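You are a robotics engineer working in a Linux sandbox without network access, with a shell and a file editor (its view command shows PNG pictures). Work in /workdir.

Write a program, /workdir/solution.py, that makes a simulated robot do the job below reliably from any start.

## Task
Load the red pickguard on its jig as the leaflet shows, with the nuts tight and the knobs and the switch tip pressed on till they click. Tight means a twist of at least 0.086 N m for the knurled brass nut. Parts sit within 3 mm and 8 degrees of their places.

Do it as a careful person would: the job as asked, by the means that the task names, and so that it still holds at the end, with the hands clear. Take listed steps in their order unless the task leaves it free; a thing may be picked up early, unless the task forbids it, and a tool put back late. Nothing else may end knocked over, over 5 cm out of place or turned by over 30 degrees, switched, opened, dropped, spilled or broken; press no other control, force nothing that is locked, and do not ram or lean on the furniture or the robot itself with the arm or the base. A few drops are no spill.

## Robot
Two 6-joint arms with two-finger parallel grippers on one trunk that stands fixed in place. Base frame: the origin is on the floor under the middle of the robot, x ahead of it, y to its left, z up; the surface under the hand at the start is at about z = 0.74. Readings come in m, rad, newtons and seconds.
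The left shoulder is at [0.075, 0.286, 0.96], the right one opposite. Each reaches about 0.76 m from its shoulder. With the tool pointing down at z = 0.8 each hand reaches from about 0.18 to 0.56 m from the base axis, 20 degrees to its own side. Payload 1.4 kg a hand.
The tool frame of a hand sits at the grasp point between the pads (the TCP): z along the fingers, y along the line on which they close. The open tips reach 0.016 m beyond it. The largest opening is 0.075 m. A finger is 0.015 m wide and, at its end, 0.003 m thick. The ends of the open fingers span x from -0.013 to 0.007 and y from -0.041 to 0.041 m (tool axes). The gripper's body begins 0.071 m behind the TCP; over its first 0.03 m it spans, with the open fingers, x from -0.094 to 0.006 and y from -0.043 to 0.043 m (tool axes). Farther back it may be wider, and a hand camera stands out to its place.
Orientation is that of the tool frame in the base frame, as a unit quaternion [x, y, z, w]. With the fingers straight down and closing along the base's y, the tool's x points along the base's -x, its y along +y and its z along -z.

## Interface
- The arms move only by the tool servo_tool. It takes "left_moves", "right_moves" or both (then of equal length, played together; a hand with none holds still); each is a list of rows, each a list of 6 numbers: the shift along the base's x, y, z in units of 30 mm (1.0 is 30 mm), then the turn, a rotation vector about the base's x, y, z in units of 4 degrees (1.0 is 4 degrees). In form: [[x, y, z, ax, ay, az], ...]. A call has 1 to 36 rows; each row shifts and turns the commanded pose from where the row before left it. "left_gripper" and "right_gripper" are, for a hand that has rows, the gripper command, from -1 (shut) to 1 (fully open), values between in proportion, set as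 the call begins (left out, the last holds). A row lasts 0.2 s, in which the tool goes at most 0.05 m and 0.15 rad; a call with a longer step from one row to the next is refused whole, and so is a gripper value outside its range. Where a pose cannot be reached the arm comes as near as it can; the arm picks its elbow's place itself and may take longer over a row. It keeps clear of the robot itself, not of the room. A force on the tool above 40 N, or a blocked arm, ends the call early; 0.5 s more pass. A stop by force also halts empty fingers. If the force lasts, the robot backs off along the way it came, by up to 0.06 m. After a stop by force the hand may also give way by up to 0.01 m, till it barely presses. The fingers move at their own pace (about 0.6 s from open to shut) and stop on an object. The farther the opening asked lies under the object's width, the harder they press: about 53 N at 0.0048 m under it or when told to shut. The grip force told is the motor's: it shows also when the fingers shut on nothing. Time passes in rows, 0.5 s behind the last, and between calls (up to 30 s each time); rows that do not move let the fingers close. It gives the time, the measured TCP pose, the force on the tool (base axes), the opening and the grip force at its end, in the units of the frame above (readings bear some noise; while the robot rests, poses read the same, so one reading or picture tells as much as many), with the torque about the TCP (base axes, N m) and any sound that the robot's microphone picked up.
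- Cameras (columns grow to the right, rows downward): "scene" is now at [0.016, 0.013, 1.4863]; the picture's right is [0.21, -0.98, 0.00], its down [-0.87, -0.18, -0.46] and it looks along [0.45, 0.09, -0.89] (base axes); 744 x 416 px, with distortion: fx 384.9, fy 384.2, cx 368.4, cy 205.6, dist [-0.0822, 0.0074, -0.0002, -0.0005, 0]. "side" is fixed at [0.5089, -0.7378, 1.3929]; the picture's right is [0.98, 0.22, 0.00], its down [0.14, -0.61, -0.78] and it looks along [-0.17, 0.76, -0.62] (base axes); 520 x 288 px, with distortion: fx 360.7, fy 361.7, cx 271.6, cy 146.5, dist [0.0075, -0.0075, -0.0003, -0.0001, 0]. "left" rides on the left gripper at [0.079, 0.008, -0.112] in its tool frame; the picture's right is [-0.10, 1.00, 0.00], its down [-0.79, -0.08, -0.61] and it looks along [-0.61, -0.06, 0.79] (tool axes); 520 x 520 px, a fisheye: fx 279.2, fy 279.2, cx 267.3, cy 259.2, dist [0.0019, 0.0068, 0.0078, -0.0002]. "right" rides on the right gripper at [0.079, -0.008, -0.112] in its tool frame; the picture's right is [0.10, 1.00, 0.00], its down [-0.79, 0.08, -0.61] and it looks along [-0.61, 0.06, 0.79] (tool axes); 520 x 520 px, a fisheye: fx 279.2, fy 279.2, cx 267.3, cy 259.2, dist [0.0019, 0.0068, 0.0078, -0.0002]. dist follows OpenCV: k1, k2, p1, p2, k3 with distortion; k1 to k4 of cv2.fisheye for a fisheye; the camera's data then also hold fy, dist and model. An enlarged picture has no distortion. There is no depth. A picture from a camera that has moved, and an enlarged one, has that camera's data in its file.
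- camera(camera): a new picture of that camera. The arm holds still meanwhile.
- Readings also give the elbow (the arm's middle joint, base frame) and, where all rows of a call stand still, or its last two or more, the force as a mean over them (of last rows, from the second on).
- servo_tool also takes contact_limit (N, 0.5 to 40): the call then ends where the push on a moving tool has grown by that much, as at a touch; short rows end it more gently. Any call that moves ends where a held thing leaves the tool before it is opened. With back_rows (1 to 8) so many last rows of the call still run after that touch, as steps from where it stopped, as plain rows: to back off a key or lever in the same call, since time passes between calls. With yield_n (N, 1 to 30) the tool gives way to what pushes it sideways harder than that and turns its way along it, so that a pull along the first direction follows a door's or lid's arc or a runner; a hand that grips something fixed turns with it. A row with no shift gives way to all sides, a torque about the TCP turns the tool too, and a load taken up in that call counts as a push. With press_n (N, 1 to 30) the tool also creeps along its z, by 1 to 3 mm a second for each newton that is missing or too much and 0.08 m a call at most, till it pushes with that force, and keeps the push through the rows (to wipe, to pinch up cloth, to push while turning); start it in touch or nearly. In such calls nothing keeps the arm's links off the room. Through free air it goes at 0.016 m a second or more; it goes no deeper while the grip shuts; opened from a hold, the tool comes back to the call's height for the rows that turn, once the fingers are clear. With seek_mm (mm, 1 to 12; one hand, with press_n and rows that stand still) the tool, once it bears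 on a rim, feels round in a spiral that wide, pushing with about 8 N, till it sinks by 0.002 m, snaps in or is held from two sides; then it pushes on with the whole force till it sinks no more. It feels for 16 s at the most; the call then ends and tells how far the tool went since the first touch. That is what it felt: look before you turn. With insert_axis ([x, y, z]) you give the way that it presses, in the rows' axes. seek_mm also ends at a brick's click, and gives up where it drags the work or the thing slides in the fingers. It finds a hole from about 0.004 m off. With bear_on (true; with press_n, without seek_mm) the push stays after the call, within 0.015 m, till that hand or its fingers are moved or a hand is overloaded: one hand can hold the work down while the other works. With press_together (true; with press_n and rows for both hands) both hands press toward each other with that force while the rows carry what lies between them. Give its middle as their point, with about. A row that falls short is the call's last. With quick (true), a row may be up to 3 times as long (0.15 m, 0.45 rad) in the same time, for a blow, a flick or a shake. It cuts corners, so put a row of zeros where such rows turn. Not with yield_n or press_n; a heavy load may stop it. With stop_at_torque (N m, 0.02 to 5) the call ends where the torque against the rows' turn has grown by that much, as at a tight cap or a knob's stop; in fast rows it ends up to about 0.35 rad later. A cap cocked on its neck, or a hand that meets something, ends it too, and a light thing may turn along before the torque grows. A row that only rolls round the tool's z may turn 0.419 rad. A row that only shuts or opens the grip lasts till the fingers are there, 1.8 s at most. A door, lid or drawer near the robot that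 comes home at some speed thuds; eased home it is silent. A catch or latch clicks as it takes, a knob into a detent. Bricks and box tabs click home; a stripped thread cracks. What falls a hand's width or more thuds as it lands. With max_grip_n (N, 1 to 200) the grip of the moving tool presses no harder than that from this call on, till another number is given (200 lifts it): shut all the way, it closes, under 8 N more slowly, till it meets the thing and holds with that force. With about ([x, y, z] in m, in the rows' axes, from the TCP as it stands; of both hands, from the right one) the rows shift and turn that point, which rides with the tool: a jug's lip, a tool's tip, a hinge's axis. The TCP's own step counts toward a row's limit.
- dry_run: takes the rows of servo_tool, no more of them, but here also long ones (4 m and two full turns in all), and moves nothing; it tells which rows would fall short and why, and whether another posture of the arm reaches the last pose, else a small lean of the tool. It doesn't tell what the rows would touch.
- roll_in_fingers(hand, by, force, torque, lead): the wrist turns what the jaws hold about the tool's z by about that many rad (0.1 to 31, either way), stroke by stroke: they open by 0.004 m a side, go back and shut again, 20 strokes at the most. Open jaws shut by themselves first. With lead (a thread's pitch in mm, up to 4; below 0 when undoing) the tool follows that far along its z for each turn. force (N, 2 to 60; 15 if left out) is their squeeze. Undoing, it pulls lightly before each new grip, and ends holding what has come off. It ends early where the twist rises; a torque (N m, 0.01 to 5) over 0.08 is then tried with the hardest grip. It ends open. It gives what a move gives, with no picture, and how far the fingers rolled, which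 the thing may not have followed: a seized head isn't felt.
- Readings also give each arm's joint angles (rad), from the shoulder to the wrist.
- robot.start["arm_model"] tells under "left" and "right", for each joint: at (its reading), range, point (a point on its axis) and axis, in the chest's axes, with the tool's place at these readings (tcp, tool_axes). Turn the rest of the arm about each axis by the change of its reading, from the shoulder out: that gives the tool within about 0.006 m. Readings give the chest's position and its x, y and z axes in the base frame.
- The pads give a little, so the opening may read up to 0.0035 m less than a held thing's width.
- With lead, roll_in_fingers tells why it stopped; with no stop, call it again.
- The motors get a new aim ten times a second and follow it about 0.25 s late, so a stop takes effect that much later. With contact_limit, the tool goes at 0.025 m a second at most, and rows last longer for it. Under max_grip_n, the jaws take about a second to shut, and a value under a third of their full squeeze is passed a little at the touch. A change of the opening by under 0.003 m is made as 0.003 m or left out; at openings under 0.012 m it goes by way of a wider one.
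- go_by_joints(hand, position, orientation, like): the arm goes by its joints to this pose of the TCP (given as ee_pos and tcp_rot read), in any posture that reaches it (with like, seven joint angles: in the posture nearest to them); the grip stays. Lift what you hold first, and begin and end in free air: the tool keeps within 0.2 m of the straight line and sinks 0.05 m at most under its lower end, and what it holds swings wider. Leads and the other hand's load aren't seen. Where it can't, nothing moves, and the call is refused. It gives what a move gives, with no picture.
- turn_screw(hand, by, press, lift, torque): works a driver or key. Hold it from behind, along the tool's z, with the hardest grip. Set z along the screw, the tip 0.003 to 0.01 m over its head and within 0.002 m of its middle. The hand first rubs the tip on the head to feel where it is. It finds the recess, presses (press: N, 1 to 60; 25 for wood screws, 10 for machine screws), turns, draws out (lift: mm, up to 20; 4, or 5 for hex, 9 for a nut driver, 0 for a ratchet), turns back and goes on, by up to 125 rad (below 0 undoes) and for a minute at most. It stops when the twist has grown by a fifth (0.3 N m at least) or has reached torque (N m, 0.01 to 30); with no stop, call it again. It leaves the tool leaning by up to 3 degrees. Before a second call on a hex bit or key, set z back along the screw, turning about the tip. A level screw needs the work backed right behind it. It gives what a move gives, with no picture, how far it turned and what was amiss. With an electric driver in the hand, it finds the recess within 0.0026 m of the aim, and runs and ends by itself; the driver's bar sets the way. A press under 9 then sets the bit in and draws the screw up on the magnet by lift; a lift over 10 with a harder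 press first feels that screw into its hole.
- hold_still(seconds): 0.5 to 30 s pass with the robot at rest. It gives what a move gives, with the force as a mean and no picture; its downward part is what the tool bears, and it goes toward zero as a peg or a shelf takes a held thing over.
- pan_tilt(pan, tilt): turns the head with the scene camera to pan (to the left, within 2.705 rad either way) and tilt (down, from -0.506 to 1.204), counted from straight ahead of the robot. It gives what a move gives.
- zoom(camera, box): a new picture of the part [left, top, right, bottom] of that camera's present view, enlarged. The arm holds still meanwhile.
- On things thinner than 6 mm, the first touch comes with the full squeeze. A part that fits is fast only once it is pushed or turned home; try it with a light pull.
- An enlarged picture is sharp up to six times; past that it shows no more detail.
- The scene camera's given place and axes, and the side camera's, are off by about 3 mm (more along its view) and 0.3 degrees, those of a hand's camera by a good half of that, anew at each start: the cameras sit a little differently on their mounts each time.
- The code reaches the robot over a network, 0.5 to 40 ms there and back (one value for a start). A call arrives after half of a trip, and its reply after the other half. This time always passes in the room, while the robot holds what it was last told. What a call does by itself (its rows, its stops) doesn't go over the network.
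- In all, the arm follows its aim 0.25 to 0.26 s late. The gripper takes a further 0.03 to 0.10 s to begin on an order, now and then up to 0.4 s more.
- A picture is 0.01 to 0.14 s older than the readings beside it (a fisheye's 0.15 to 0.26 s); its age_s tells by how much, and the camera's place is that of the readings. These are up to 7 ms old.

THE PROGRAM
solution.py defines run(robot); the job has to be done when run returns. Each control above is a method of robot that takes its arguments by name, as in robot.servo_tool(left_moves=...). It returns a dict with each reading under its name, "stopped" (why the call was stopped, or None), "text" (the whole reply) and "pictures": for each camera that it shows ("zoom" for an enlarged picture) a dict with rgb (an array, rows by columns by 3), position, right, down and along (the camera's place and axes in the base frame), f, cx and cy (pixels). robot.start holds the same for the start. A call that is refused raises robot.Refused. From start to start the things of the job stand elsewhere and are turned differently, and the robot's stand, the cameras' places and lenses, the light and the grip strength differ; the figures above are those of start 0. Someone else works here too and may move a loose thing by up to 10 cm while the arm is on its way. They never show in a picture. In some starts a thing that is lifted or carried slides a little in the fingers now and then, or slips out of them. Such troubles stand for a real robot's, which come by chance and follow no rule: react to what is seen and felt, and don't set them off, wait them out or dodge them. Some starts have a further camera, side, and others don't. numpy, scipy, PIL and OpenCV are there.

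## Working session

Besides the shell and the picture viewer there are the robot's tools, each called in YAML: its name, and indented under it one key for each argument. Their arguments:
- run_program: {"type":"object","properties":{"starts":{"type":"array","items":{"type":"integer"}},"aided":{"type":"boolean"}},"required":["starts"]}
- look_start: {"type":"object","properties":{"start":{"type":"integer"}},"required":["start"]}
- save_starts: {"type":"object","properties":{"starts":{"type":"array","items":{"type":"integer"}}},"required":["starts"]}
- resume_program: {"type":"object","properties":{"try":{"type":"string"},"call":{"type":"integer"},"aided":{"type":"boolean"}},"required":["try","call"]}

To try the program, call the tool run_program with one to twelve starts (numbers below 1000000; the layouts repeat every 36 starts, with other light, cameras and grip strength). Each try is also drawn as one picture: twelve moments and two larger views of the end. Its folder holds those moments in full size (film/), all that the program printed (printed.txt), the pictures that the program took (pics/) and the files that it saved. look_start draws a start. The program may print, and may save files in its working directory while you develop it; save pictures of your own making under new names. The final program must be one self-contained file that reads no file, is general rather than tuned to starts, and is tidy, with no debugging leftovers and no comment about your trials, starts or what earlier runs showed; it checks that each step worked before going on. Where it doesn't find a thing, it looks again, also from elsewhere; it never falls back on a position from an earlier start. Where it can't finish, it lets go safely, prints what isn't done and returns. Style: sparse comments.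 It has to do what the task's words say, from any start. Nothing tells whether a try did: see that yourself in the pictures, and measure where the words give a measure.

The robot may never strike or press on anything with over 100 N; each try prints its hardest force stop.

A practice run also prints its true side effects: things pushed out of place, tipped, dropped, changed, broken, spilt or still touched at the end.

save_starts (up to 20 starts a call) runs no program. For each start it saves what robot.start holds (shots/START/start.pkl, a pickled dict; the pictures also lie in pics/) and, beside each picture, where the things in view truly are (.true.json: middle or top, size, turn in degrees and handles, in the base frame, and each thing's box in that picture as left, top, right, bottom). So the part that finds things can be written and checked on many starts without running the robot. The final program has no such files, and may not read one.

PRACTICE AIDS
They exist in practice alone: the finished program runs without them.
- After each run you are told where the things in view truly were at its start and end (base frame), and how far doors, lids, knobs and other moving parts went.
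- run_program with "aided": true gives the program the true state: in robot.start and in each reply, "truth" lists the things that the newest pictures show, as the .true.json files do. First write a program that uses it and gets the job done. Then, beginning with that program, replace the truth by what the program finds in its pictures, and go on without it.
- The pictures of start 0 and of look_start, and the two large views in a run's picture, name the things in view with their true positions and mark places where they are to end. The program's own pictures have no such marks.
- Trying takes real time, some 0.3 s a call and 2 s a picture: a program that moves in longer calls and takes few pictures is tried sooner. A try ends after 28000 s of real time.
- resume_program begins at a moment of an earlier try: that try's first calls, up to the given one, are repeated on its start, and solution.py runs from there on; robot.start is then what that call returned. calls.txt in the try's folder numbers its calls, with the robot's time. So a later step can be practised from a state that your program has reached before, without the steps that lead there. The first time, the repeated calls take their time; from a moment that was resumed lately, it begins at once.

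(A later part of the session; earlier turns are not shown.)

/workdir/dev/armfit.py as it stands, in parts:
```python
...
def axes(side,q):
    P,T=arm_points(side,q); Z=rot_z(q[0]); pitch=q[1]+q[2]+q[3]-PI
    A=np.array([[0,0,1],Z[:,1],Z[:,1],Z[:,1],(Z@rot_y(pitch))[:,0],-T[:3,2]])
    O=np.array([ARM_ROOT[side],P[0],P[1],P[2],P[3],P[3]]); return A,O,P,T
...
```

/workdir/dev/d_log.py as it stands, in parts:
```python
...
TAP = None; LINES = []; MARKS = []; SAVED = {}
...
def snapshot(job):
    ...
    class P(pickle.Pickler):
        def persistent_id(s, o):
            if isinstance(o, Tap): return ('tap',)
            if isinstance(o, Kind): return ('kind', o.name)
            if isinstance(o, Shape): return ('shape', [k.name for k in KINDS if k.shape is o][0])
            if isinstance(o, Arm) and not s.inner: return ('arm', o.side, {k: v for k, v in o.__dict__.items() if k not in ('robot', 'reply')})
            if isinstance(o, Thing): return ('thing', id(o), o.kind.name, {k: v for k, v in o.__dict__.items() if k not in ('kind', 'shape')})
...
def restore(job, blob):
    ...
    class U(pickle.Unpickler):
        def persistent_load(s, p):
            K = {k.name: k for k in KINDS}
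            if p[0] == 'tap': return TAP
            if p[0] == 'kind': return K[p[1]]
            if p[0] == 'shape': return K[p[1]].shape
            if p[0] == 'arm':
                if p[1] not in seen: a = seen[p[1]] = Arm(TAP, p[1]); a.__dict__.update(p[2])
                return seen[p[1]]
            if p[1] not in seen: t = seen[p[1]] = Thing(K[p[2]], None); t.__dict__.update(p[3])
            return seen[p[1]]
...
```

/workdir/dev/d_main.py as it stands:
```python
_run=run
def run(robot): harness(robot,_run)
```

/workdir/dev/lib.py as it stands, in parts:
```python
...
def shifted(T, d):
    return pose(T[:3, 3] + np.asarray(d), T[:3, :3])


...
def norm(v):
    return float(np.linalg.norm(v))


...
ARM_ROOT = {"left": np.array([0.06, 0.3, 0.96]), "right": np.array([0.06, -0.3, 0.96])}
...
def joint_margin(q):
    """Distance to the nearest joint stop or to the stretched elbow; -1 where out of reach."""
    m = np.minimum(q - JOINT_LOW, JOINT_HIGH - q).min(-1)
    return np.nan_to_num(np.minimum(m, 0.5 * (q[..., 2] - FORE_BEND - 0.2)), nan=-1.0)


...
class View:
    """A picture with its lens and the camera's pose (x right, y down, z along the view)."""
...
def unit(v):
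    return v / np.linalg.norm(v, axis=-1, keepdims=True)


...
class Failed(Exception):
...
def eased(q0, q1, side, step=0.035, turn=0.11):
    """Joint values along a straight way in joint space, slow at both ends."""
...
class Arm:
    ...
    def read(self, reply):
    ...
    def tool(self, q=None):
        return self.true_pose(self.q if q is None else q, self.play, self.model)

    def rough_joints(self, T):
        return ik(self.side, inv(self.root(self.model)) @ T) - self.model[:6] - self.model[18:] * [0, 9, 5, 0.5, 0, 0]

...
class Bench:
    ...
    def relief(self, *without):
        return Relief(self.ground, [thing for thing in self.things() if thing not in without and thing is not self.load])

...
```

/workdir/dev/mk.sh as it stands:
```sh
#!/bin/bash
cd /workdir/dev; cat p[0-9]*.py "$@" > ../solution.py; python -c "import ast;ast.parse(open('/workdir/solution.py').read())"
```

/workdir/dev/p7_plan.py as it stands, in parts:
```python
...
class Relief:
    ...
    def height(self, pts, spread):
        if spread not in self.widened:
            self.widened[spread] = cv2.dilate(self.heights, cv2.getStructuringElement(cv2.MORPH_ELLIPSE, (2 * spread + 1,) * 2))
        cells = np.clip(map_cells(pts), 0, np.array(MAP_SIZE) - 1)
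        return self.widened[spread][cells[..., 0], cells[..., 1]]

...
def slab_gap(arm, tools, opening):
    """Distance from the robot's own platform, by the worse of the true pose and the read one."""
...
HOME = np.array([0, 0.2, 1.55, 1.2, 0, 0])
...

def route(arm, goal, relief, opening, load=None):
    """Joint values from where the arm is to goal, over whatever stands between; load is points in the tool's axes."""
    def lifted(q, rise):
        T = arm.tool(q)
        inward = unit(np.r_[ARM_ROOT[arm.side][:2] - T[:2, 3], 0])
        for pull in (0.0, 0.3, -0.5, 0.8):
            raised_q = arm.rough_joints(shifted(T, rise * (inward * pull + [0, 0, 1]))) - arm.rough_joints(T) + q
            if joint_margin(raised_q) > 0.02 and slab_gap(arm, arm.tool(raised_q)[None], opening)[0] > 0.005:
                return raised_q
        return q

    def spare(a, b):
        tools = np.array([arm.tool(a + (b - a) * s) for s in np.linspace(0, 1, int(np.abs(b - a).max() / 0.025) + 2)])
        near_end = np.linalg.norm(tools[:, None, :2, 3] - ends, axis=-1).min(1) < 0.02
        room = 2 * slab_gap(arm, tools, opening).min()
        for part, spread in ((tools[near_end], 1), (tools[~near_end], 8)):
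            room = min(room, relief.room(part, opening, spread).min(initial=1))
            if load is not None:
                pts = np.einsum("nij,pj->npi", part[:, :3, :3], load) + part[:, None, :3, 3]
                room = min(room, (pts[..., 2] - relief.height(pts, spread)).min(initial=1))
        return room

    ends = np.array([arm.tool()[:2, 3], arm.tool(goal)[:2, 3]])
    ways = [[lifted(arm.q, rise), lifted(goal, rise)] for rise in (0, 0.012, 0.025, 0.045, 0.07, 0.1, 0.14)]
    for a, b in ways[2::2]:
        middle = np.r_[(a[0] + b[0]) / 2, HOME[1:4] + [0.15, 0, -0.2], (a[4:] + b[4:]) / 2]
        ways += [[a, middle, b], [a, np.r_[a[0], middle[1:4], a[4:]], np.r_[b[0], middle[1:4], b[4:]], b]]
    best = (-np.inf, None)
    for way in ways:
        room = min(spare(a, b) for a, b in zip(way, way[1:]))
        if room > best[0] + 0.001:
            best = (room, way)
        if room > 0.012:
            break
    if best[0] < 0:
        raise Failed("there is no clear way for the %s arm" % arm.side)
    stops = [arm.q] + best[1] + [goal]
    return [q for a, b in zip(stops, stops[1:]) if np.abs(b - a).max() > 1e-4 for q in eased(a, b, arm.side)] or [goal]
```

```bash
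cd /workdir/dev && python - <<'EOF'
s=open('p7_plan.py').read()
old=s[s.index("def route("):]
new='''def route(arm, goal, relief, opening, load=None):
    """Joint values from where the arm is to goal, over whatever stands between; load is points in the tool's axes."""
    def lifted(q, rise, pulls=(0.0, 0.3, -0.5, 0.8)):
        T = arm.tool(q)
        inward = unit(np.r_[ARM_ROOT[arm.side][:2] - T[:2, 3], 0])
        for pull in pulls:
            raised_q = arm.rough_joints(shifted(T, rise * (inward * pull + [0, 0, 1]))) - arm.rough_joints(T) + q
            if joint_margin(raised_q) > 0.02 and slab_gap(arm, arm.tool(raised_q)[None], opening)[0] > 0.005:
                return raised_q
        return q

    def spare(a, b):
        tools = np.array([arm.tool(a + (b - a) * s) for s in np.linspace(0, 1, int(np.abs(b - a).max() / 0.025) + 2)])
        near_end = np.linalg.norm(tools[:, None, :2, 3] - ends, axis=-1).min(1) < 0.012
        room = 2 * slab_gap(arm, tools, opening).min()
        for part, spread in ((tools[near_end], 1), (tools[~near_end], 8)):
            room = min(room, relief.room(part, opening, spread).min(initial=1))
            if load is not None:
                pts = np.einsum("nij,pj->npi", part[:, :3, :3], load) + part[:, None, :3, 3]
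                room = min(room, (pts[..., 2] - relief.height(pts, spread)).min(initial=1))
        return room

    def ways():
        for rise in (0, 0.012, 0.025, 0.045, 0.07, 0.1, 0.14):
            yield [lifted(arm.q, rise), lifted(goal, rise)]
        for rise, pulls in ((0.025, (0, 0.3, -0.5)), (0.07, (0, 0.3, -0.5)), (0.14, (0, 0.3, -0.5)), (0.05, (1.5, 0)), (0.1, (1, 0))):
            a, b = lifted(arm.q, rise, pulls), lifted(goal, rise, pulls)
            middle = np.r_[(a[0] + b[0]) / 2, HOME[1:4] + [0.15, 0, -0.2], (a[4:] + b[4:]) / 2]
            yield from ([a, b], [a, middle, b], [a, np.r_[a[0], middle[1:4], a[4:]], np.r_[b[0], middle[1:4], b[4:]], b])

    ends, best = np.array([arm.tool()[:2, 3], arm.tool(goal)[:2, 3]]), (-np.inf, None)
    given = min(spare(arm.q, arm.q), spare(goal, goal))
    for way in ways():
        room = min(spare(a, b) for a, b in zip(way, way[1:]))
        if room > best[0] + 0.001 and min(spare(arm.q, way[0]), spare(way[-1], goal)) > min(given, 0.004) - 0.002:
            best = (room, way)
        if best[0] > 0.012:
            break
    if best[0] < 0:
        raise Failed("there is no clear way for the %s arm" % arm.side)
    stops = [arm.q] + best[1] + [goal]
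    return [q for a, b in zip(stops, stops[1:]) if np.abs(b - a).max() > 1e-4 for q in eased(a, b, arm.side)] or [goal]
'''
s=s.replace(old,new)
open('p7_plan.py','w').write(s)
EOF
./mk.sh d_log.py d_spy.py d_main.py; (timeout 300 python smoke.py 0 | tail -8 > /tmp/s1.txt & timeout 300 python smoke.py 16 | tail -8; wait; cat /tmp/s1.txt)
```

```text
== 16
coil l w14 L32 | coil l w14 L22 | coil r w14 L32 | cove l w18 L42 | cove r w18 L-0> cove l w18 L22 | cove r w70 L50 | pot l w10 L-0 | pot l w10 L-0 | pot r w10 L50> pot r w10 L-0 | swit l w12 L-0 | pick l w26 L-0 | nut r w15 L32 | [l 4.1] nut r w15 L-0 | [l 4.1] nut r w15 L-0 | [r 4.1] knob r w19 L22 | knob r w19 L-0 | knob r w19 L50 | lyin r w11 L-0> lyin l w11 L50 | swit l w11 L-0 | 
sim 1534 cpu 40 calls 753

== 0
coil r w14 L32 | coil r w14 L22 | coil r w66 L32> coil l w14 L-0 | cove l w18 L22 | cove r w18 L22 | cove r w18 L50 | pot r w10 L-0 | pot l w10 L-0 | pot r w10 L-12 | swit l w50 L-0 | pick l w26 L-12 | 
  NO PLAN nut [170.0, -149.0, 740.0] 170 J [336.0, 94.0]
    left d 0.462 margin 0.87 reach 112 room -13.4 finite 0 at goal 107
    right d 0.187 margin 0.79 reach 121 room -13.4 finite 0 at goal 93

sim 438 cpu 16 calls 184
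```

run_program:
  starts: [0,1,3,4,5,6,7,8,10,12,13,16]

```text
start 0: the program ran to its end; ended at 151 s after 63 calls; force stops 0; side effects: none; picture: runs/029_start0/film.png
truly, at the start (base frame, m): red pickguard middle [0.336, 0.334, 0.763], turned -89.0 degrees; bare single coil middle [0.489, -0.122, 0.749], turned -69.0 degrees; cream coil cover middle [0.674, -0.242, 0.749], turned 7.0 degrees; new potentiometer middle [0.387, -0.071, 0.758], turned 92.0 degrees; bare single coil middle [0.433, -0.094, 0.749], turned -97.0 degrees; cream coil cover middle [0.468, -0.241, 0.749], turned -102.0 degrees; new potentiometer middle [0.18, -0.272, 0.758], turned -175.0 degrees; bare single coil middle [0.295, -0.294, 0.749], turned 91.0 degrees; cream coil cover middle [0.355, -0.145, 0.749], turned -92.0 degrees; new potentiometer middle [0.402, -0.261, 0.758], turned -156.0 degrees; green blade switch middle [0.195, 0.403, 0.763], turned -89.0 degrees; knurled brass nut middle [0.251, -0.253, 0.742], turned -164.0 degrees; chrome dome knob middle [0.316, -0.182, 0.749], turned -19.0 degrees; knurled brass nut middle [0.194, -0.032, 0.742], turned 162.0 degrees; chrome dome knob middle [0.25, -0.186, 0.749], turned -86.0 degrees; knurled brass nut middle [0.17, -0.149, 0.742], turned 170.0 degrees
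truly, at the end (base frame, m): red pickguard middle [0.336, 0.334, 0.763], turned -89.0 degrees; bare single coil middle [0.489, -0.122, 0.749], turned -69.0 degrees; cream coil cover middle [0.674, -0.242, 0.749], turned 7.0 degrees; new potentiometer middle [0.387, -0.071, 0.758], turned 92.0 degrees; bare single coil middle [0.433, -0.094, 0.749], turned -97.0 degrees; cream coil cover middle [0.468, -0.241, 0.749], turned -102.0 degrees; new potentiometer middle [0.18, -0.272, 0.758], turned -175.0 degrees; bare single coil middle [0.295, -0.294, 0.749], turned 91.0 degrees; cream coil cover middle [0.355, -0.145, 0.749], turned -92.0 degrees; new potentiometer middle [0.402, -0.261, 0.758], turned -156.0 degrees; green blade switch middle [0.195, 0.403, 0.763], turned -89.0 degrees; knurled brass nut middle [0.251, -0.253, 0.742], turned -164.0 degrees; chrome dome knob middle [0.316, -0.182, 0.749], turned -19.0 degrees; knurled brass nut middle [0.194, -0.032, 0.742], turned 162.0 degrees; chrome dome knob middle [0.25, -0.186, 0.749], turned -86.0 degrees; knurled brass nut middle [0.17, -0.149, 0.742], turned 170.0 degrees
                                       ~~~~~~^^^^
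_pickle.PicklingError: Can't pickle <class '<run_path>.View'>: import of module '<run_path>' failed

63 151 real 245 cpu 32

start 1: the program ran to its end; ended at 134 s after 58 calls; force stops 0; side effects: none; picture: runs/029_start1/film.png
truly, at the start (base frame, m): red pickguard middle [0.422, 0.382, 0.763], turned -90.0 degrees; bare single coil middle [0.55, -0.064, 0.749], turned -103.0 degrees; cream coil cover middle [0.369, -0.038, 0.749], turned -79.0 degrees; new potentiometer middle [0.487, -0.099, 0.758], turned 79.0 degrees; bare single coil middle [0.633, -0.134, 0.749], turned -113.0 degrees; cream coil cover middle [0.531, -0.196, 0.749], turned -96.0 degrees; new potentiometer middle [0.226, 0.188, 0.758], turned 21.0 degrees; bare single coil middle [0.414, -0.043, 0.749], turned -86.0 degrees; cream coil cover middle [0.335, -0.174, 0.749], turned 104.0 degrees; new potentiometer middle [0.244, 0.058, 0.758], turned -98.0 degrees; green blade switch middle [0.236, 0.428, 0.763], turned 55.0 degrees; knurled brass nut middle [0.281, -0.168, 0.756], turned 115.0 degrees; chrome dome knob middle [0.28, -0.229, 0.749], turned -93.0 degrees; knurled brass nut middle [0.449, -0.142, 0.742], turned -27.0 degrees; chrome dome knob middle [0.235, -0.225, 0.749], turned 170.0 degrees; knurled brass nut middle [0.237, -0.003, 0.742], turned -95.0 degrees
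truly, at the end (base frame, m): red pickguard middle [0.422, 0.382, 0.763], turned -90.0 degrees; bare single coil middle [0.55, -0.064, 0.749], turned -103.0 degrees; cream coil cover middle [0.369, -0.038, 0.749], turned -79.0 degrees; new potentiometer middle [0.487, -0.099, 0.758], turned 79.0 degrees; bare single coil middle [0.633, -0.134, 0.749], turned -113.0 degrees; cream coil cover middle [0.531, -0.196, 0.749], turned -96.0 degrees; new potentiometer middle [0.226, 0.188, 0.758], turned 21.0 degrees; bare single coil middle [0.414, -0.043, 0.749], turned -86.0 degrees; cream coil cover middle [0.335, -0.174, 0.749], turned 104.0 degrees; new potentiometer middle [0.244, 0.058, 0.758], turned -98.0 degrees; green blade switch middle [0.236, 0.428, 0.763], turned 55.0 degrees; knurled brass nut middle [0.281, -0.168, 0.756], turned 115.0 degrees; chrome dome knob middle [0.28, -0.229, 0.749], turned -93.0 degrees; knurled brass nut middle [0.449, -0.142, 0.742], turned -27.0 degrees; chrome dome knob middle [0.235, -0.225, 0.749], turned 170.0 degrees; knurled brass nut middle [0.237, -0.003, 0.742], turned -95.0 degrees
                                       ~~~~~~^^^^
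_pickle.PicklingError: Can't pickle <class '<run_path>.View'>: import of module '<run_path>' failed

58 134 real 196 cpu 28

start 3: the program ran to its end; ended at 138 s after 59 calls; force stops 0; side effects: none; picture: runs/029_start3/film.png
truly, at the start (base frame, m): red pickguard middle [0.471, 0.296, 0.763], turned -86.0 degrees; bare single coil middle [0.594, -0.142, 0.749], turned -96.0 degrees; cream coil cover middle [0.569, -0.278, 0.749], turned 89.0 degrees; new potentiometer middle [0.62, -0.217, 0.758], turned 160.0 degrees; bare single coil middle [0.536, -0.153, 0.749], turned -75.0 degrees; cream coil cover middle [0.62, -0.338, 0.749], turned 117.0 degrees; new potentiometer middle [0.438, -0.181, 0.758], turned -170.0 degrees; bare single coil middle [0.674, -0.241, 0.749], turned -88.0 degrees; cream coil cover middle [0.51, -0.282, 0.749], turned -72.0 degrees; new potentiometer middle [0.274, -0.041, 0.758], turned -34.0 degrees; green blade switch middle [0.287, 0.372, 0.763], turned 126.0 degrees; knurled brass nut middle [0.344, -0.091, 0.742], turned 167.0 degrees; chrome dome knob middle [0.42, -0.253, 0.749], turned 99.0 degrees; chrome dome knob middle [0.345, -0.306, 0.749], turned -103.0 degrees; knurled brass nut middle [0.432, -0.107, 0.742], turned 127.0 degrees; chrome dome knob middle [0.288, -0.322, 0.749], turned 77.0 degrees
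truly, at the end (base frame, m): red pickguard middle [0.471, 0.296, 0.763], turned -86.0 degrees; bare single coil middle [0.594, -0.142, 0.749], turned -96.0 degrees; cream coil cover middle [0.569, -0.278, 0.749], turned 89.0 degrees; new potentiometer middle [0.62, -0.217, 0.758], turned 160.0 degrees; bare single coil middle [0.536, -0.153, 0.749], turned -75.0 degrees; cream coil cover middle [0.62, -0.338, 0.749], turned 117.0 degrees; new potentiometer middle [0.438, -0.181, 0.758], turned -170.0 degrees; bare single coil middle [0.674, -0.241, 0.749], turned -88.0 degrees; cream coil cover middle [0.51, -0.282, 0.749], turned -72.0 degrees; new potentiometer middle [0.274, -0.041, 0.758], turned -34.0 degrees; green blade switch middle [0.287, 0.372, 0.763], turned 126.0 degrees; knurled brass nut middle [0.344, -0.091, 0.742], turned 167.0 degrees; chrome dome knob middle [0.42, -0.253, 0.749], turned 99.0 degrees; knurled brass nut middle [0.487, -0.135, 0.742], turned -32.0 degrees; chrome dome knob middle [0.345, -0.306, 0.749], turned -103.0 degrees; knurled brass nut middle [0.432, -0.107, 0.742], turned 127.0 degrees
                                       ~~~~~~^^^^
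_pickle.PicklingError: Can't pickle <class '<run_path>.View'>: import of module '<run_path>' failed

59 138 real 224 cpu 27

start 4: the program ran to its end; ended at 136 s after 57 calls; force stops 0; side effects: none; picture: runs/029_start4/film.png
truly, at the start (base frame, m): red pickguard middle [0.476, 0.254, 0.763], turned -96.0 degrees; bare single coil middle [0.61, -0.137, 0.749], turned 95.0 degrees; cream coil cover middle [0.295, -0.072, 0.749], turned 62.0 degrees; new potentiometer middle [0.504, -0.182, 0.758], turned -162.0 degrees; bare single coil middle [0.399, -0.218, 0.749], turned 30.0 degrees; cream coil cover middle [0.485, -0.26, 0.749], turned -103.0 degrees; new potentiometer middle [0.315, -0.338, 0.758], turned 8.0 degrees; bare single coil middle [0.4, -0.318, 0.749], turned -45.0 degrees; cream coil cover middle [0.597, -0.275, 0.749], turned -174.0 degrees; new potentiometer middle [0.378, -0.119, 0.758], turned 137.0 degrees; green blade switch middle [0.278, 0.125, 0.763], turned 25.0 degrees; knurled brass nut middle [0.531, -0.313, 0.742], turned -39.0 degrees; chrome dome knob middle [0.559, -0.204, 0.749], turned -117.0 degrees; chrome dome knob middle [0.265, -0.171, 0.749], turned 37.0 degrees; knurled brass nut middle [0.291, 0.048, 0.742], turned -72.0 degrees; chrome dome knob middle [0.262, -0.298, 0.749], turned -41.0 degrees
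truly, at the end (base frame, m): red pickguard middle [0.476, 0.254, 0.763], turned -96.0 degrees; bare single coil middle [0.61, -0.137, 0.749], turned 95.0 degrees; cream coil cover middle [0.295, -0.072, 0.749], turned 62.0 degrees; new potentiometer middle [0.504, -0.182, 0.758], turned -162.0 degrees; bare single coil middle [0.399, -0.218, 0.749], turned 30.0 degrees; cream coil cover middle [0.485, -0.26, 0.749], turned -103.0 degrees; new potentiometer middle [0.315, -0.338, 0.758], turned 8.0 degrees; bare single coil middle [0.4, -0.318, 0.749], turned -45.0 degrees; cream coil cover middle [0.597, -0.275, 0.749], turned -174.0 degrees; new potentiometer middle [0.378, -0.119, 0.758], turned 137.0 degrees; green blade switch middle [0.278, 0.125, 0.763], turned 25.0 degrees; knurled brass nut middle [0.531, -0.313, 0.742], turned -39.0 degrees; chrome dome knob middle [0.559, -0.204, 0.749], turned -117.0 degrees; knurled brass nut middle [0.554, -0.119, 0.742], turned 158.0 degrees; chrome dome knob middle [0.265, -0.171, 0.749], turned 37.0 degrees; knurled brass nut middle [0.291, 0.048, 0.742], turned -72.0 degrees
                                       ~~~~~~^^^^
_pickle.PicklingError: Can't pickle <class '<run_path>.View'>: import of module '<run_path>' failed

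57 136 real 200 cpu 27

start 5: the program ran to its end; ended at 130 s after 56 calls; force stops 0; side effects: none; picture: runs/029_start5/film.png
truly, at the start (base frame, m): red pickguard middle [0.382, 0.466, 0.763], turned -92.0 degrees; bare single coil middle [0.463, -0.194, 0.749], turned 176.0 degrees; cream coil cover middle [0.472, -0.109, 0.749], turned -98.0 degrees; new potentiometer middle [0.491, -0.037, 0.758], turned 51.0 degrees; bare single coil middle [0.577, -0.126, 0.749], turned 144.0 degrees; cream coil cover middle [0.315, -0.019, 0.749], turned -173.0 degrees; new potentiometer middle [0.193, -0.162, 0.758], turned 85.0 degrees; bare single coil middle [0.367, 0.048, 0.749], turned -2.0 degrees; cream coil cover middle [0.359, -0.176, 0.749], turned -118.0 degrees; new potentiometer middle [0.404, -0.009, 0.758], turned 61.0 degrees; green blade switch middle [0.174, 0.515, 0.763], turned 43.0 degrees; knurled brass nut middle [0.428, -0.134, 0.742], turned 12.0 degrees; chrome dome knob middle [0.248, -0.18, 0.749], turned 65.0 degrees; knurled brass nut middle [0.284, 0.037, 0.742], turned 142.0 degrees; chrome dome knob middle [0.571, -0.045, 0.749], turned -32.0 degrees; knurled brass nut middle [0.261, -0.082, 0.742], turned 155.0 degrees
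truly, at the end (base frame, m): red pickguard middle [0.382, 0.466, 0.763], turned -92.0 degrees; bare single coil middle [0.463, -0.194, 0.749], turned 176.0 degrees; cream coil cover middle [0.472, -0.109, 0.749], turned -98.0 degrees; new potentiometer middle [0.491, -0.037, 0.758], turned 51.0 degrees; bare single coil middle [0.577, -0.126, 0.749], turned 144.0 degrees; cream coil cover middle [0.315, -0.019, 0.749], turned -173.0 degrees; new potentiometer middle [0.193, -0.162, 0.758], turned 85.0 degrees; bare single coil middle [0.367, 0.048, 0.749], turned -2.0 degrees; cream coil cover middle [0.359, -0.176, 0.749], turned -118.0 degrees; new potentiometer middle [0.404, -0.009, 0.758], turned 61.0 degrees; green blade switch middle [0.174, 0.515, 0.763], turned 43.0 degrees; knurled brass nut middle [0.428, -0.134, 0.742], turned 12.0 degrees; chrome dome knob middle [0.248, -0.18, 0.749], turned 65.0 degrees; knurled brass nut middle [0.284, 0.037, 0.742], turned 142.0 degrees; chrome dome knob middle [0.571, -0.045, 0.749], turned -32.0 degrees; knurled brass nut middle [0.261, -0.082, 0.742], turned 155.0 degrees
                                       ~~~~~~^^^^
_pickle.PicklingError: Can't pickle <class '<run_path>.View'>: import of module '<run_path>' failed

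56 130 real 226 cpu 28

start 6: the program ran to its end; ended at 136 s after 58 calls; force stops 0; side effects: none; picture: runs/029_start6/film.png
truly, at the start (base frame, m): red pickguard middle [0.422, 0.332, 0.763], turned -90.0 degrees; bare single coil middle [0.538, -0.105, 0.749], turned -90.0 degrees; cream coil cover middle [0.623, -0.239, 0.749], turned -86.0 degrees; new potentiometer middle [0.353, -0.122, 0.758], turned 93.0 degrees; bare single coil middle [0.571, -0.225, 0.749], turned -115.0 degrees; cream coil cover middle [0.487, -0.245, 0.749], turned -109.0 degrees; new potentiometer middle [0.384, -0.293, 0.758], turned 117.0 degrees; bare single coil middle [0.46, -0.121, 0.749], turned 29.0 degrees; cream coil cover middle [0.314, -0.289, 0.749], turned 105.0 degrees; new potentiometer middle [0.281, -0.044, 0.758], turned 49.0 degrees; green blade switch middle [0.216, 0.121, 0.763], turned -69.0 degrees; knurled brass nut middle [0.384, -0.215, 0.742], turned -79.0 degrees; chrome dome knob middle [0.418, -0.232, 0.749], turned -14.0 degrees; knurled brass nut middle [0.214, -0.066, 0.742], turned 53.0 degrees; chrome dome knob middle [0.315, -0.181, 0.749], turned -102.0 degrees; knurled brass nut middle [0.433, -0.188, 0.742], turned 137.0 degrees
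truly, at the end (base frame, m): red pickguard middle [0.422, 0.332, 0.763], turned -90.0 degrees; bare single coil middle [0.538, -0.105, 0.749], turned -90.0 degrees; cream coil cover middle [0.623, -0.239, 0.749], turned -86.0 degrees; new potentiometer middle [0.353, -0.122, 0.758], turned 93.0 degrees; bare single coil middle [0.571, -0.225, 0.749], turned -115.0 degrees; cream coil cover middle [0.487, -0.245, 0.749], turned -109.0 degrees; new potentiometer middle [0.384, -0.293, 0.758], turned 117.0 degrees; bare single coil middle [0.46, -0.121, 0.749], turned 29.0 degrees; cream coil cover middle [0.314, -0.289, 0.749], turned 105.0 degrees; new potentiometer middle [0.281, -0.044, 0.758], turned 49.0 degrees; green blade switch middle [0.216, 0.121, 0.763], turned -69.0 degrees; knurled brass nut middle [0.384, -0.215, 0.742], turned -79.0 degrees; chrome dome knob middle [0.418, -0.232, 0.749], turned -14.0 degrees; knurled brass nut middle [0.214, -0.066, 0.742], turned 53.0 degrees; chrome dome knob middle [0.315, -0.181, 0.749], turned -102.0 degrees; knurled brass nut middle [0.433, -0.188, 0.742], turned 137.0 degrees
                                       ~~~~~~^^^^
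_pickle.PicklingError: Can't pickle <class '<run_path>.View'>: import of module '<run_path>' failed

58 136 real 221 cpu 27

start 7: the program ran to its end; ended at 130 s after 58 calls; force stops 0; side effects: none; picture: runs/029_start7/film.png
truly, at the start (base frame, m): red pickguard middle [0.422, 0.232, 0.763], turned -90.0 degrees; bare single coil middle [0.464, -0.174, 0.749], turned -161.0 degrees; cream coil cover middle [0.361, -0.31, 0.749], turned -3.0 degrees; new potentiometer middle [0.24, -0.075, 0.758], turned 118.0 degrees; bare single coil middle [0.676, -0.303, 0.749], turned -73.0 degrees; cream coil cover middle [0.551, -0.389, 0.749], turned 147.0 degrees; new potentiometer middle [0.366, -0.174, 0.758], turned 42.0 degrees; bare single coil middle [0.445, -0.356, 0.749], turned -83.0 degrees; cream coil cover middle [0.357, -0.247, 0.749], turned 118.0 degrees; new potentiometer middle [0.231, -0.134, 0.758], turned 5.0 degrees; green blade switch middle [0.242, 0.218, 0.763], turned 133.0 degrees; knurled brass nut middle [0.259, 0.111, 0.742], turned -11.0 degrees; chrome dome knob middle [0.367, -0.382, 0.749], turned 103.0 degrees; knurled brass nut middle [0.422, -0.226, 0.742], turned -160.0 degrees; chrome dome knob middle [0.273, -0.354, 0.749], turned 100.0 degrees; knurled brass nut middle [0.297, -0.162, 0.742], turned 34.0 degrees
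truly, at the end (base frame, m): red pickguard middle [0.422, 0.232, 0.763], turned -90.0 degrees; bare single coil middle [0.464, -0.174, 0.749], turned -161.0 degrees; cream coil cover middle [0.361, -0.31, 0.749], turned -3.0 degrees; new potentiometer middle [0.24, -0.075, 0.758], turned 118.0 degrees; bare single coil middle [0.676, -0.303, 0.749], turned -73.0 degrees; cream coil cover middle [0.551, -0.389, 0.749], turned 147.0 degrees; new potentiometer middle [0.366, -0.174, 0.758], turned 42.0 degrees; bare single coil middle [0.445, -0.356, 0.749], turned -83.0 degrees; cream coil cover middle [0.357, -0.247, 0.749], turned 118.0 degrees; new potentiometer middle [0.231, -0.134, 0.758], turned 5.0 degrees; green blade switch middle [0.242, 0.218, 0.763], turned 133.0 degrees; knurled brass nut middle [0.259, 0.111, 0.742], turned -11.0 degrees; chrome dome knob middle [0.367, -0.382, 0.749], turned 103.0 degrees; knurled brass nut middle [0.422, -0.226, 0.742], turned -160.0 degrees; chrome dome knob middle [0.273, -0.354, 0.749], turned 100.0 degrees; knurled brass nut middle [0.297, -0.162, 0.742], turned 34.0 degrees
                                       ~~~~~~^^^^
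_pickle.PicklingError: Can't pickle <class '<run_path>.View'>: import of module '<run_path>' failed

58 130 real 183 cpu 25

start 8: the program ran to its end; ended at 126 s after 55 calls; force stops 0; side effects: none; picture: runs/029_start8/film.png
truly, at the start (base frame, m): red pickguard middle [0.467, 0.322, 0.763], turned -89.0 degrees; bare single coil middle [0.605, -0.148, 0.749], turned -93.0 degrees; cream coil cover middle [0.558, -0.275, 0.749], turned -141.0 degrees; new potentiometer middle [0.493, -0.122, 0.758], turned -141.0 degrees; bare single coil middle [0.708, -0.219, 0.749], turned 47.0 degrees; cream coil cover middle [0.277, -0.005, 0.749], turned 86.0 degrees; new potentiometer middle [0.276, 0.073, 0.758], turned -158.0 degrees; bare single coil middle [0.395, -0.083, 0.749], turned -79.0 degrees; cream coil cover middle [0.557, -0.18, 0.749], turned -88.0 degrees; new potentiometer middle [0.412, -0.281, 0.758], turned -168.0 degrees; green blade switch middle [0.29, 0.344, 0.763], turned 85.0 degrees; knurled brass nut middle [0.273, 0.231, 0.742], turned 107.0 degrees; chrome dome knob middle [0.292, -0.289, 0.749], turned 123.0 degrees; knurled brass nut middle [0.44, -0.177, 0.742], turned -41.0 degrees; chrome dome knob middle [0.399, -0.159, 0.749], turned 70.0 degrees; knurled brass nut middle [0.366, -0.209, 0.742], turned 148.0 degrees
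truly, at the end (base frame, m): red pickguard middle [0.467, 0.322, 0.763], turned -89.0 degrees; bare single coil middle [0.605, -0.148, 0.749], turned -93.0 degrees; cream coil cover middle [0.558, -0.275, 0.749], turned -141.0 degrees; new potentiometer middle [0.493, -0.122, 0.758], turned -141.0 degrees; bare single coil middle [0.708, -0.219, 0.749], turned 47.0 degrees; cream coil cover middle [0.277, -0.005, 0.749], turned 86.0 degrees; new potentiometer middle [0.276, 0.073, 0.758], turned -158.0 degrees; bare single coil middle [0.395, -0.083, 0.749], turned -79.0 degrees; cream coil cover middle [0.557, -0.18, 0.749], turned -88.0 degrees; new potentiometer middle [0.412, -0.281, 0.758], turned -168.0 degrees; green blade switch middle [0.29, 0.344, 0.763], turned 85.0 degrees; knurled brass nut middle [0.273, 0.231, 0.742], turned 107.0 degrees; chrome dome knob middle [0.292, -0.289, 0.749], turned 123.0 degrees; knurled brass nut middle [0.44, -0.177, 0.742], turned -41.0 degrees; chrome dome knob middle [0.399, -0.159, 0.749], turned 70.0 degrees; knurled brass nut middle [0.366, -0.209, 0.742], turned 148.0 degrees
                                       ~~~~~~^^^^
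_pickle.PicklingError: Can't pickle <class '<run_path>.View'>: import of module '<run_path>' failed

55 126 real 209 cpu 26

start 10: the program ran to its end; ended at 125 s after 58 calls; force stops 0; side effects: none; picture: runs/029_start10/film.png
truly, at the start (base frame, m): red pickguard middle [0.425, 0.381, 0.763], turned -80.0 degrees; bare single coil middle [0.681, -0.147, 0.749], turned 119.0 degrees; cream coil cover middle [0.349, -0.023, 0.749], turned -91.0 degrees; new potentiometer middle [0.235, 0.182, 0.758], turned -163.0 degrees; bare single coil middle [0.533, -0.027, 0.749], turned 140.0 degrees; cream coil cover middle [0.479, -0.181, 0.749], turned -115.0 degrees; new potentiometer middle [0.384, -0.244, 0.758], turned -165.0 degrees; bare single coil middle [0.42, -0.051, 0.749], turned -86.0 degrees; cream coil cover middle [0.326, -0.167, 0.749], turned 3.0 degrees; new potentiometer middle [0.361, -0.091, 0.758], turned -169.0 degrees; green blade switch middle [0.225, 0.262, 0.763], turned 119.0 degrees; knurled brass nut middle [0.23, 0.0, 0.742], turned 102.0 degrees; chrome dome knob middle [0.237, -0.245, 0.749], turned -85.0 degrees; knurled brass nut middle [0.238, -0.201, 0.742], turned 57.0 degrees; chrome dome knob middle [0.577, -0.119, 0.749], turned -116.0 degrees; knurled brass nut middle [0.312, -0.11, 0.742], turned 170.0 degrees
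truly, at the end (base frame, m): red pickguard middle [0.425, 0.381, 0.763], turned -80.0 degrees; bare single coil middle [0.681, -0.147, 0.749], turned 119.0 degrees; cream coil cover middle [0.349, -0.023, 0.749], turned -91.0 degrees; new potentiometer middle [0.235, 0.182, 0.758], turned -163.0 degrees; bare single coil middle [0.533, -0.027, 0.749], turned 140.0 degrees; cream coil cover middle [0.479, -0.181, 0.749], turned -115.0 degrees; new potentiometer middle [0.384, -0.244, 0.758], turned -165.0 degrees; bare single coil middle [0.42, -0.051, 0.749], turned -86.0 degrees; cream coil cover middle [0.326, -0.167, 0.749], turned 3.0 degrees; new potentiometer middle [0.361, -0.091, 0.758], turned -169.0 degrees; green blade switch middle [0.225, 0.262, 0.763], turned 119.0 degrees; knurled brass nut middle [0.23, 0.0, 0.742], turned 102.0 degrees; chrome dome knob middle [0.237, -0.245, 0.749], turned -85.0 degrees; knurled brass nut middle [0.238, -0.201, 0.742], turned 57.0 degrees; chrome dome knob middle [0.577, -0.119, 0.749], turned -116.0 degrees; knurled brass nut middle [0.312, -0.11, 0.742], turned 170.0 degrees
                                       ~~~~~~^^^^
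_pickle.PicklingError: Can't pickle <class '<run_path>.View'>: import of module '<run_path>' failed

58 125 real 212 cpu 27

start 12: the program ran to its end; ended at 129 s after 57 calls; force stops 0; side effects: none; picture: runs/029_start12/film.png
truly, at the start (base frame, m): red pickguard middle [0.416, 0.27, 0.763], turned -80.0 degrees; bare single coil middle [0.554, -0.155, 0.749], turned -97.0 degrees; cream coil cover middle [0.497, -0.235, 0.749], turned -15.0 degrees; new potentiometer middle [0.335, -0.22, 0.758], turned -176.0 degrees; bare single coil middle [0.51, -0.143, 0.749], turned -91.0 degrees; cream coil cover middle [0.615, -0.297, 0.749], turned 12.0 degrees; new potentiometer middle [0.282, -0.342, 0.758], turned -173.0 degrees; bare single coil middle [0.388, -0.142, 0.749], turned -101.0 degrees; cream coil cover middle [0.536, -0.315, 0.749], turned -98.0 degrees; new potentiometer middle [0.417, -0.244, 0.758], turned -14.0 degrees; green blade switch middle [0.23, 0.261, 0.763], turned 79.0 degrees; knurled brass nut middle [0.307, -0.269, 0.742], turned 135.0 degrees; chrome dome knob middle [0.323, -0.177, 0.749], turned -62.0 degrees; knurled brass nut middle [0.24, 0.08, 0.742], turned -55.0 degrees; chrome dome knob middle [0.569, -0.238, 0.749], turned -125.0 degrees; knurled brass nut middle [0.288, -0.188, 0.742], turned 21.0 degrees
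truly, at the end (base frame, m): red pickguard middle [0.416, 0.27, 0.763], turned -80.0 degrees; bare single coil middle [0.554, -0.155, 0.749], turned -97.0 degrees; cream coil cover middle [0.497, -0.235, 0.749], turned -15.0 degrees; new potentiometer middle [0.335, -0.22, 0.758], turned -176.0 degrees; bare single coil middle [0.51, -0.143, 0.749], turned -91.0 degrees; cream coil cover middle [0.615, -0.297, 0.749], turned 12.0 degrees; new potentiometer middle [0.282, -0.342, 0.758], turned -173.0 degrees; bare single coil middle [0.388, -0.142, 0.749], turned -101.0 degrees; cream coil cover middle [0.536, -0.315, 0.749], turned -98.0 degrees; new potentiometer middle [0.417, -0.244, 0.758], turned -14.0 degrees; green blade switch middle [0.23, 0.261, 0.763], turned 79.0 degrees; knurled brass nut middle [0.307, -0.269, 0.742], turned 135.0 degrees; chrome dome knob middle [0.323, -0.177, 0.749], turned -62.0 degrees; knurled brass nut middle [0.24, 0.08, 0.742], turned -55.0 degrees; chrome dome knob middle [0.569, -0.238, 0.749], turned -125.0 degrees; knurled brass nut middle [0.288, -0.188, 0.742], turned 21.0 degrees
                                       ~~~~~~^^^^
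_pickle.PicklingError: Can't pickle <class '<run_path>.View'>: import of module '<run_path>' failed

57 129 real 196 cpu 27

start 13: the program ran to its end; ended at 137 s after 56 calls; force stops 0; side effects: none; picture: runs/029_start13/film.png
truly, at the start (base frame, m): red pickguard middle [0.479, 0.279, 0.763], turned -89.0 degrees; bare single coil middle [0.515, -0.237, 0.749], turned -175.0 degrees; cream coil cover middle [0.657, -0.268, 0.749], turned -106.0 degrees; new potentiometer middle [0.483, -0.138, 0.758], turned -87.0 degrees; bare single coil middle [0.637, -0.345, 0.749], turned -21.0 degrees; cream coil cover middle [0.534, -0.336, 0.749], turned 71.0 degrees; new potentiometer middle [0.284, -0.336, 0.758], turned 28.0 degrees; bare single coil middle [0.286, -0.052, 0.749], turned -142.0 degrees; cream coil cover middle [0.368, -0.162, 0.749], turned 103.0 degrees; new potentiometer middle [0.59, -0.185, 0.758], turned 134.0 degrees; green blade switch middle [0.292, 0.137, 0.763], turned 10.0 degrees; knurled brass nut middle [0.409, -0.16, 0.742], turned 87.0 degrees; chrome dome knob middle [0.38, -0.228, 0.749], turned -25.0 degrees; knurled brass nut middle [0.446, -0.255, 0.742], turned 36.0 degrees; chrome dome knob middle [0.406, -0.276, 0.749], turned -35.0 degrees; knurled brass nut middle [0.543, -0.174, 0.742], turned -7.0 degrees
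truly, at the end (base frame, m): red pickguard middle [0.479, 0.279, 0.763], turned -89.0 degrees; bare single coil middle [0.515, -0.237, 0.749], turned -175.0 degrees; cream coil cover middle [0.657, -0.268, 0.749], turned -106.0 degrees; new potentiometer middle [0.483, -0.138, 0.758], turned -87.0 degrees; bare single coil middle [0.637, -0.345, 0.749], turned -21.0 degrees; cream coil cover middle [0.534, -0.336, 0.749], turned 71.0 degrees; new potentiometer middle [0.284, -0.336, 0.758], turned 28.0 degrees; bare single coil middle [0.286, -0.052, 0.749], turned -142.0 degrees; cream coil cover middle [0.368, -0.162, 0.749], turned 103.0 degrees; new potentiometer middle [0.59, -0.185, 0.758], turned 134.0 degrees; green blade switch middle [0.292, 0.137, 0.763], turned 10.0 degrees; knurled brass nut middle [0.409, -0.16, 0.742], turned 87.0 degrees; chrome dome knob middle [0.38, -0.228, 0.749], turned -25.0 degrees; knurled brass nut middle [0.446, -0.255, 0.742], turned 36.0 degrees; chrome dome knob middle [0.406, -0.276, 0.749], turned -35.0 degrees; chrome dome knob middle [0.342, -0.344, 0.749], turned 163.0 degrees
                                       ~~~~~~^^^^
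_pickle.PicklingError: Can't pickle <class '<run_path>.View'>: import of module '<run_path>' failed

56 137 real 223 cpu 26

start 16: the program ran to its end; ended at 127 s after 55 calls; force stops 0; side effects: none; picture: runs/029_start16/film.png
truly, at the start (base frame, m): red pickguard middle [0.475, 0.349, 0.763], turned -91.0 degrees; bare single coil middle [0.591, -0.095, 0.749], turned -107.0 degrees; cream coil cover middle [0.632, -0.235, 0.749], turned -138.0 degrees; new potentiometer middle [0.292, 0.013, 0.758], turned -93.0 degrees; bare single coil middle [0.429, -0.101, 0.749], turned -27.0 degrees; cream coil cover middle [0.525, -0.127, 0.749], turned 126.0 degrees; new potentiometer middle [0.282, 0.103, 0.758], turned 143.0 degrees; bare single coil middle [0.455, -0.036, 0.749], turned 179.0 degrees; cream coil cover middle [0.527, -0.287, 0.749], turned -94.0 degrees; new potentiometer middle [0.697, -0.156, 0.758], turned 74.0 degrees; green blade switch middle [0.303, 0.204, 0.763], turned 119.0 degrees; knurled brass nut middle [0.348, -0.243, 0.742], turned -51.0 degrees; chrome dome knob middle [0.53, -0.209, 0.749], turned -16.0 degrees; knurled brass nut middle [0.366, -0.198, 0.742], turned 160.0 degrees; chrome dome knob middle [0.715, -0.222, 0.749], turned 64.0 degrees; knurled brass nut middle [0.401, -0.184, 0.742], turned -23.0 degrees
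truly, at the end (base frame, m): red pickguard middle [0.475, 0.349, 0.763], turned -91.0 degrees; bare single coil middle [0.591, -0.095, 0.749], turned -107.0 degrees; cream coil cover middle [0.632, -0.235, 0.749], turned -138.0 degrees; new potentiometer middle [0.292, 0.013, 0.758], turned -93.0 degrees; bare single coil middle [0.429, -0.101, 0.749], turned -27.0 degrees; cream coil cover middle [0.525, -0.127, 0.749], turned 126.0 degrees; new potentiometer middle [0.282, 0.103, 0.758], turned 143.0 degrees; bare single coil middle [0.455, -0.036, 0.749], turned 179.0 degrees; cream coil cover middle [0.527, -0.287, 0.749], turned -94.0 degrees; new potentiometer middle [0.697, -0.156, 0.758], turned 74.0 degrees; green blade switch middle [0.303, 0.204, 0.763], turned 119.0 degrees; knurled brass nut middle [0.348, -0.243, 0.742], turned -51.0 degrees; chrome dome knob middle [0.53, -0.209, 0.749], turned -16.0 degrees; knurled brass nut middle [0.366, -0.198, 0.742], turned 160.0 degrees; chrome dome knob middle [0.715, -0.222, 0.749], turned 64.0 degrees; knurled brass nut middle [0.401, -0.184, 0.742], turned -23.0 degrees
                                       ~~~~~~^^^^
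_pickle.PicklingError: Can't pickle <class '<run_path>.View'>: import of module '<run_path>' failed

55 127 real 211 cpu 24
```

```bash
cd /workdir/dev && python - <<'EOF'
s=open('d_log.py').read()
s=s.replace("            if isinstance(o, Tap): return ('tap',)\n","            if isinstance(o, Tap): return ('tap',)\n            if isinstance(o, View): return ('view', dict(o.__dict__))\n")
s=s.replace("            if p[0] == 'tap': return TAP\n","            if p[0] == 'tap': return TAP\n            if p[0] == 'view': v = View.__new__(View); v.__dict__.update(p[1]); return v\n")
open('d_log.py','w').write(s)
EOF
./mk.sh d_log.py d_spy.py d_main.py
for s in 0 1 3 4 5 6 7 8 10 12 13 16; do echo "== $s"; grep -h "survey\|look_round" ../runs/029_start$s/trace.txt | sed -E 's/ (coil|cover|pot|nut|knob|switch|stand)\([^)]*\)//g' | cut -c1-260;  grep -h "calibrate" ../runs/029_start$s/trace.txt | awk '{printf "%s ",$5}'; echo; grep -h '^[0-9]* [0-9]* !' ../runs/029_start$s/trace.txt | cut -c1-200 | head -3; done; grep -h look_round ../runs/029_start0/trace.txt ../runs/029_start5/trace.txt
```

```text
== 0
18 13    survey (10) jig [371.7, 86.3, 770.0] pickgua(336,336,761|1) lying s(400,233,740|-171) leaflet(549,95,740|-1) bar(204,-150,740|90) MISSING ['nut']
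63 151    look_round (4) pickgua(336,336,761|1) lying s(400,233,740|-171) leaflet(549,95,740|-1) bar(204,-150,740|90) MISSING []
1.94 1.14 0.42 0.53 0.66 0.66 0.70 0.72 0.74 1.55 0.43 0.40 0.59 0.68 0.69 0.70 0.85 0.91 
== 1
18 13    survey (10) jig [419.0, 138.6, 770.0] pickgua(419,387,761|0) lying s(278,279,740|-155) leaflet(598,160,740|-2) bar(277,-99,740|88) MISSING []
58 134    look_round (0) pickgua(419,387,761|0) lying s(278,279,740|-155) leaflet(598,160,740|-2) bar(277,-99,740|88) MISSING []
3.23 0.54 0.35 0.44 0.67 0.72 0.79 0.82 0.83 0.87 0.86 0.32 0.40 0.41 0.42 0.46 0.46 0.50 
== 3
17 13    survey (9) jig [471.8, 27.1, 770.0] pickgua(472,290,761|4) lying s(337,173,740|-86) leaflet(650,32,740|1) bar(301,-208,740|90) MISSING []
59 138    look_round (0) pickgua(472,290,761|4) lying s(337,173,740|-86) leaflet(650,32,740|1) bar(301,-208,740|90) MISSING []
1.56 0.76 0.47 0.58 0.65 0.66 0.80 0.80 0.80 1.64 0.21 0.29 0.37 0.39 0.54 0.56 0.61 0.61 
== 4
16 13    survey (8) jig [470.0, 34.3, 770.0] pickgua(474,254,761|-6) lying s(278,245,740|-137) leaflet(646,34,740|0) bar(301,-202,740|90) MISSING []
57 136    look_round (0) pickgua(474,254,761|-6) lying s(278,245,740|-137) leaflet(646,34,740|0) bar(301,-202,740|90) MISSING []
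1.73 0.60 0.59 0.65 0.74 0.76 0.86 0.91 0.89 0.08 0.29 0.24 0.33 0.39 0.55 0.56 0.57 0.58 
== 5
16 13    survey (8) jig [370.3, 191.3, 770.0] pickgua(380,474,761|-2) lying s(471,344,740|156) leaflet(541,209,740|0) bar(203,-45,740|90) MISSING []
56 130    look_round (0) pickgua(380,474,761|-2) lying s(471,344,740|156) leaflet(541,209,740|0) bar(203,-45,740|90) MISSING []
3.17 0.60 0.35 0.43 0.46 0.45 0.53 0.52 0.59 1.03 0.63 0.53 0.54 0.54 0.67 0.65 0.72 0.80 
== 6
17 13    survey (9) jig [424.4, 89.5, 770.0] pickgua(425,338,761|-0) lying s(260,94,740|-153) leaflet(599,90,740|-0) bar(255,-146,740|90) MISSING []
58 136    look_round (0) pickgua(425,338,761|-0) lying s(260,94,740|-153) leaflet(599,90,740|-0) bar(255,-146,740|90) MISSING []
3.73 1.80 0.48 0.62 0.67 0.75 0.75 0.78 0.77 0.27 0.64 0.53 0.64 0.65 0.72 0.74 0.75 0.81 
== 7
17 14    survey (9) jig [426.1, -14.2, 770.0] pickgua(427,234,761|-0) lying s(299,239,740|-103) leaflet(598,-2,740|2) bar(257,-250,740|89) MISSING []
58 130    look_round (0) pickgua(427,234,761|-0) lying s(299,239,740|-103) leaflet(598,-2,740|2) bar(257,-250,740|89) MISSING []
1.53 0.52 0.48 0.49 0.62 0.63 0.65 0.74 0.77 1.07 0.39 0.34 0.52 0.67 0.71 0.82 0.80 0.90 
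== 8
16 13    survey (8) jig [470.6, 85.1, 770.0] pickgua(467,323,761|0) lying s(281,151,740|138) leaflet(652,85,740|-1) bar(300,-150,740|90) MISSING []
55 126    look_round (0) pickgua(467,323,761|0) lying s(281,151,740|138) leaflet(652,85,740|-1) bar(300,-150,740|90) MISSING []
0.30 0.38 0.44 0.56 0.66 0.65 0.65 0.65 0.75 1.26 0.46 0.35 0.42 0.57 0.57 0.65 0.64 0.99 
== 10
18 13    survey (10) jig [428.6, 136.0, 770.0] pickgua(432,383,761|10) lying s(240,315,740|-85) leaflet(608,178,740|-1) bar(259,-100,740|90) MISSING []
58 125    look_round (0) pickgua(432,383,761|10) lying s(240,315,740|-85) leaflet(608,178,740|-1) bar(259,-100,740|90) MISSING []
0.53 0.86 1.43 1.78 2.30 2.24 2.32 2.22 2.13 1.45 0.38 0.47 0.78 0.82 0.81 0.80 0.87 0.86 
== 12
18 13    survey (10) jig [428.8, 34.5, 770.0] pickgua(423,270,761|10) lying s(234,192,740|-172) leaflet(602,33,740|0) bar(253,-189,740|79) MISSING []
57 129    look_round (0) pickgua(423,270,761|10) lying s(234,192,740|-172) leaflet(602,33,740|0) bar(253,-189,740|79) MISSING []
2.15 0.85 0.47 0.57 0.58 0.58 0.74 0.73 0.74 0.76 0.35 0.34 0.39 0.39 0.38 0.50 0.60 0.64 
== 13
16 14    survey (8) jig [469.0, 37.7, 770.0] pickgua(476,282,761|1) lying s(341,-344,740|-153) leaflet(645,39,740|-0) bar(301,-198,740|91) MISSING []
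56 137    look_round (0) pickgua(476,282,761|1) lying s(341,-344,740|-153) leaflet(645,39,740|-0) bar(301,-198,740|91) MISSING []
4.04 1.44 0.42 0.42 0.53 0.55 0.69 0.79 0.80 1.32 0.59 0.52 0.52 0.58 0.67 0.69 0.71 0.73 
== 16
16 13    survey (8) jig [467.2, 90.6, 770.0] pickgua(471,356,761|-1) lying s(356,418,740|-103) leaflet(641,109,740|3) bar(298,-146,740|90) MISSING []
55 127    look_round (0) pickgua(471,356,761|-1) lying s(356,418,740|-103) leaflet(641,109,740|3) bar(298,-146,740|90) MISSING []
1.53 0.37 0.48 0.51 0.52 0.51 0.50 0.60 0.18 0.38 0.40 0.39 0.38 0.39 0.39 0.41 0.42 
63 151    look_round (4) pickgua(336,336,761|1) coil(487,-120,740|111) coil(432,-93,740|83) coil(294,-292,740|91) cover(353,-143,740|88) cover(466,-240,740|78) cover(672,-241,740|7) switch(194,397,740|91) pot(385,-73,740|92) pot(403,-258,740|-155) knob(314,-180,740|0) knob(582,-195,740|-0) knob(249,-184,740|-0) nut(249,-251,740|-0) nut(192,-31,740|-0) lying s(400,233,740|-171) pot(284,37,770|-88) nut(168,-148,740|0) stand(336,336,761|1) leaflet(549,95,740|-1) bar(204,-150,740|90) MISSING []
56 130    look_round (0) pickgua(380,474,761|-2) coil(461,-187,740|176) coil(575,-119,740|144) coil(365,55,740|179) cover(470,-102,740|82) cover(357,-170,740|62) cover(313,-13,740|7) switch(171,521,740|43) pot(400,-5,740|58) pot(486,-33,740|49) knob(388,-80,740|0) knob(568,-38,740|0) knob(247,-173,740|0) nut(282,43,740|-0) nut(259,-76,740|0) nut(427,-128,740|-0) lying s(471,344,740|156) pot(283,140,770|-88) stand(380,474,761|-2) leaflet(541,209,740|0) bar(203,-45,740|90) MISSING []
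```

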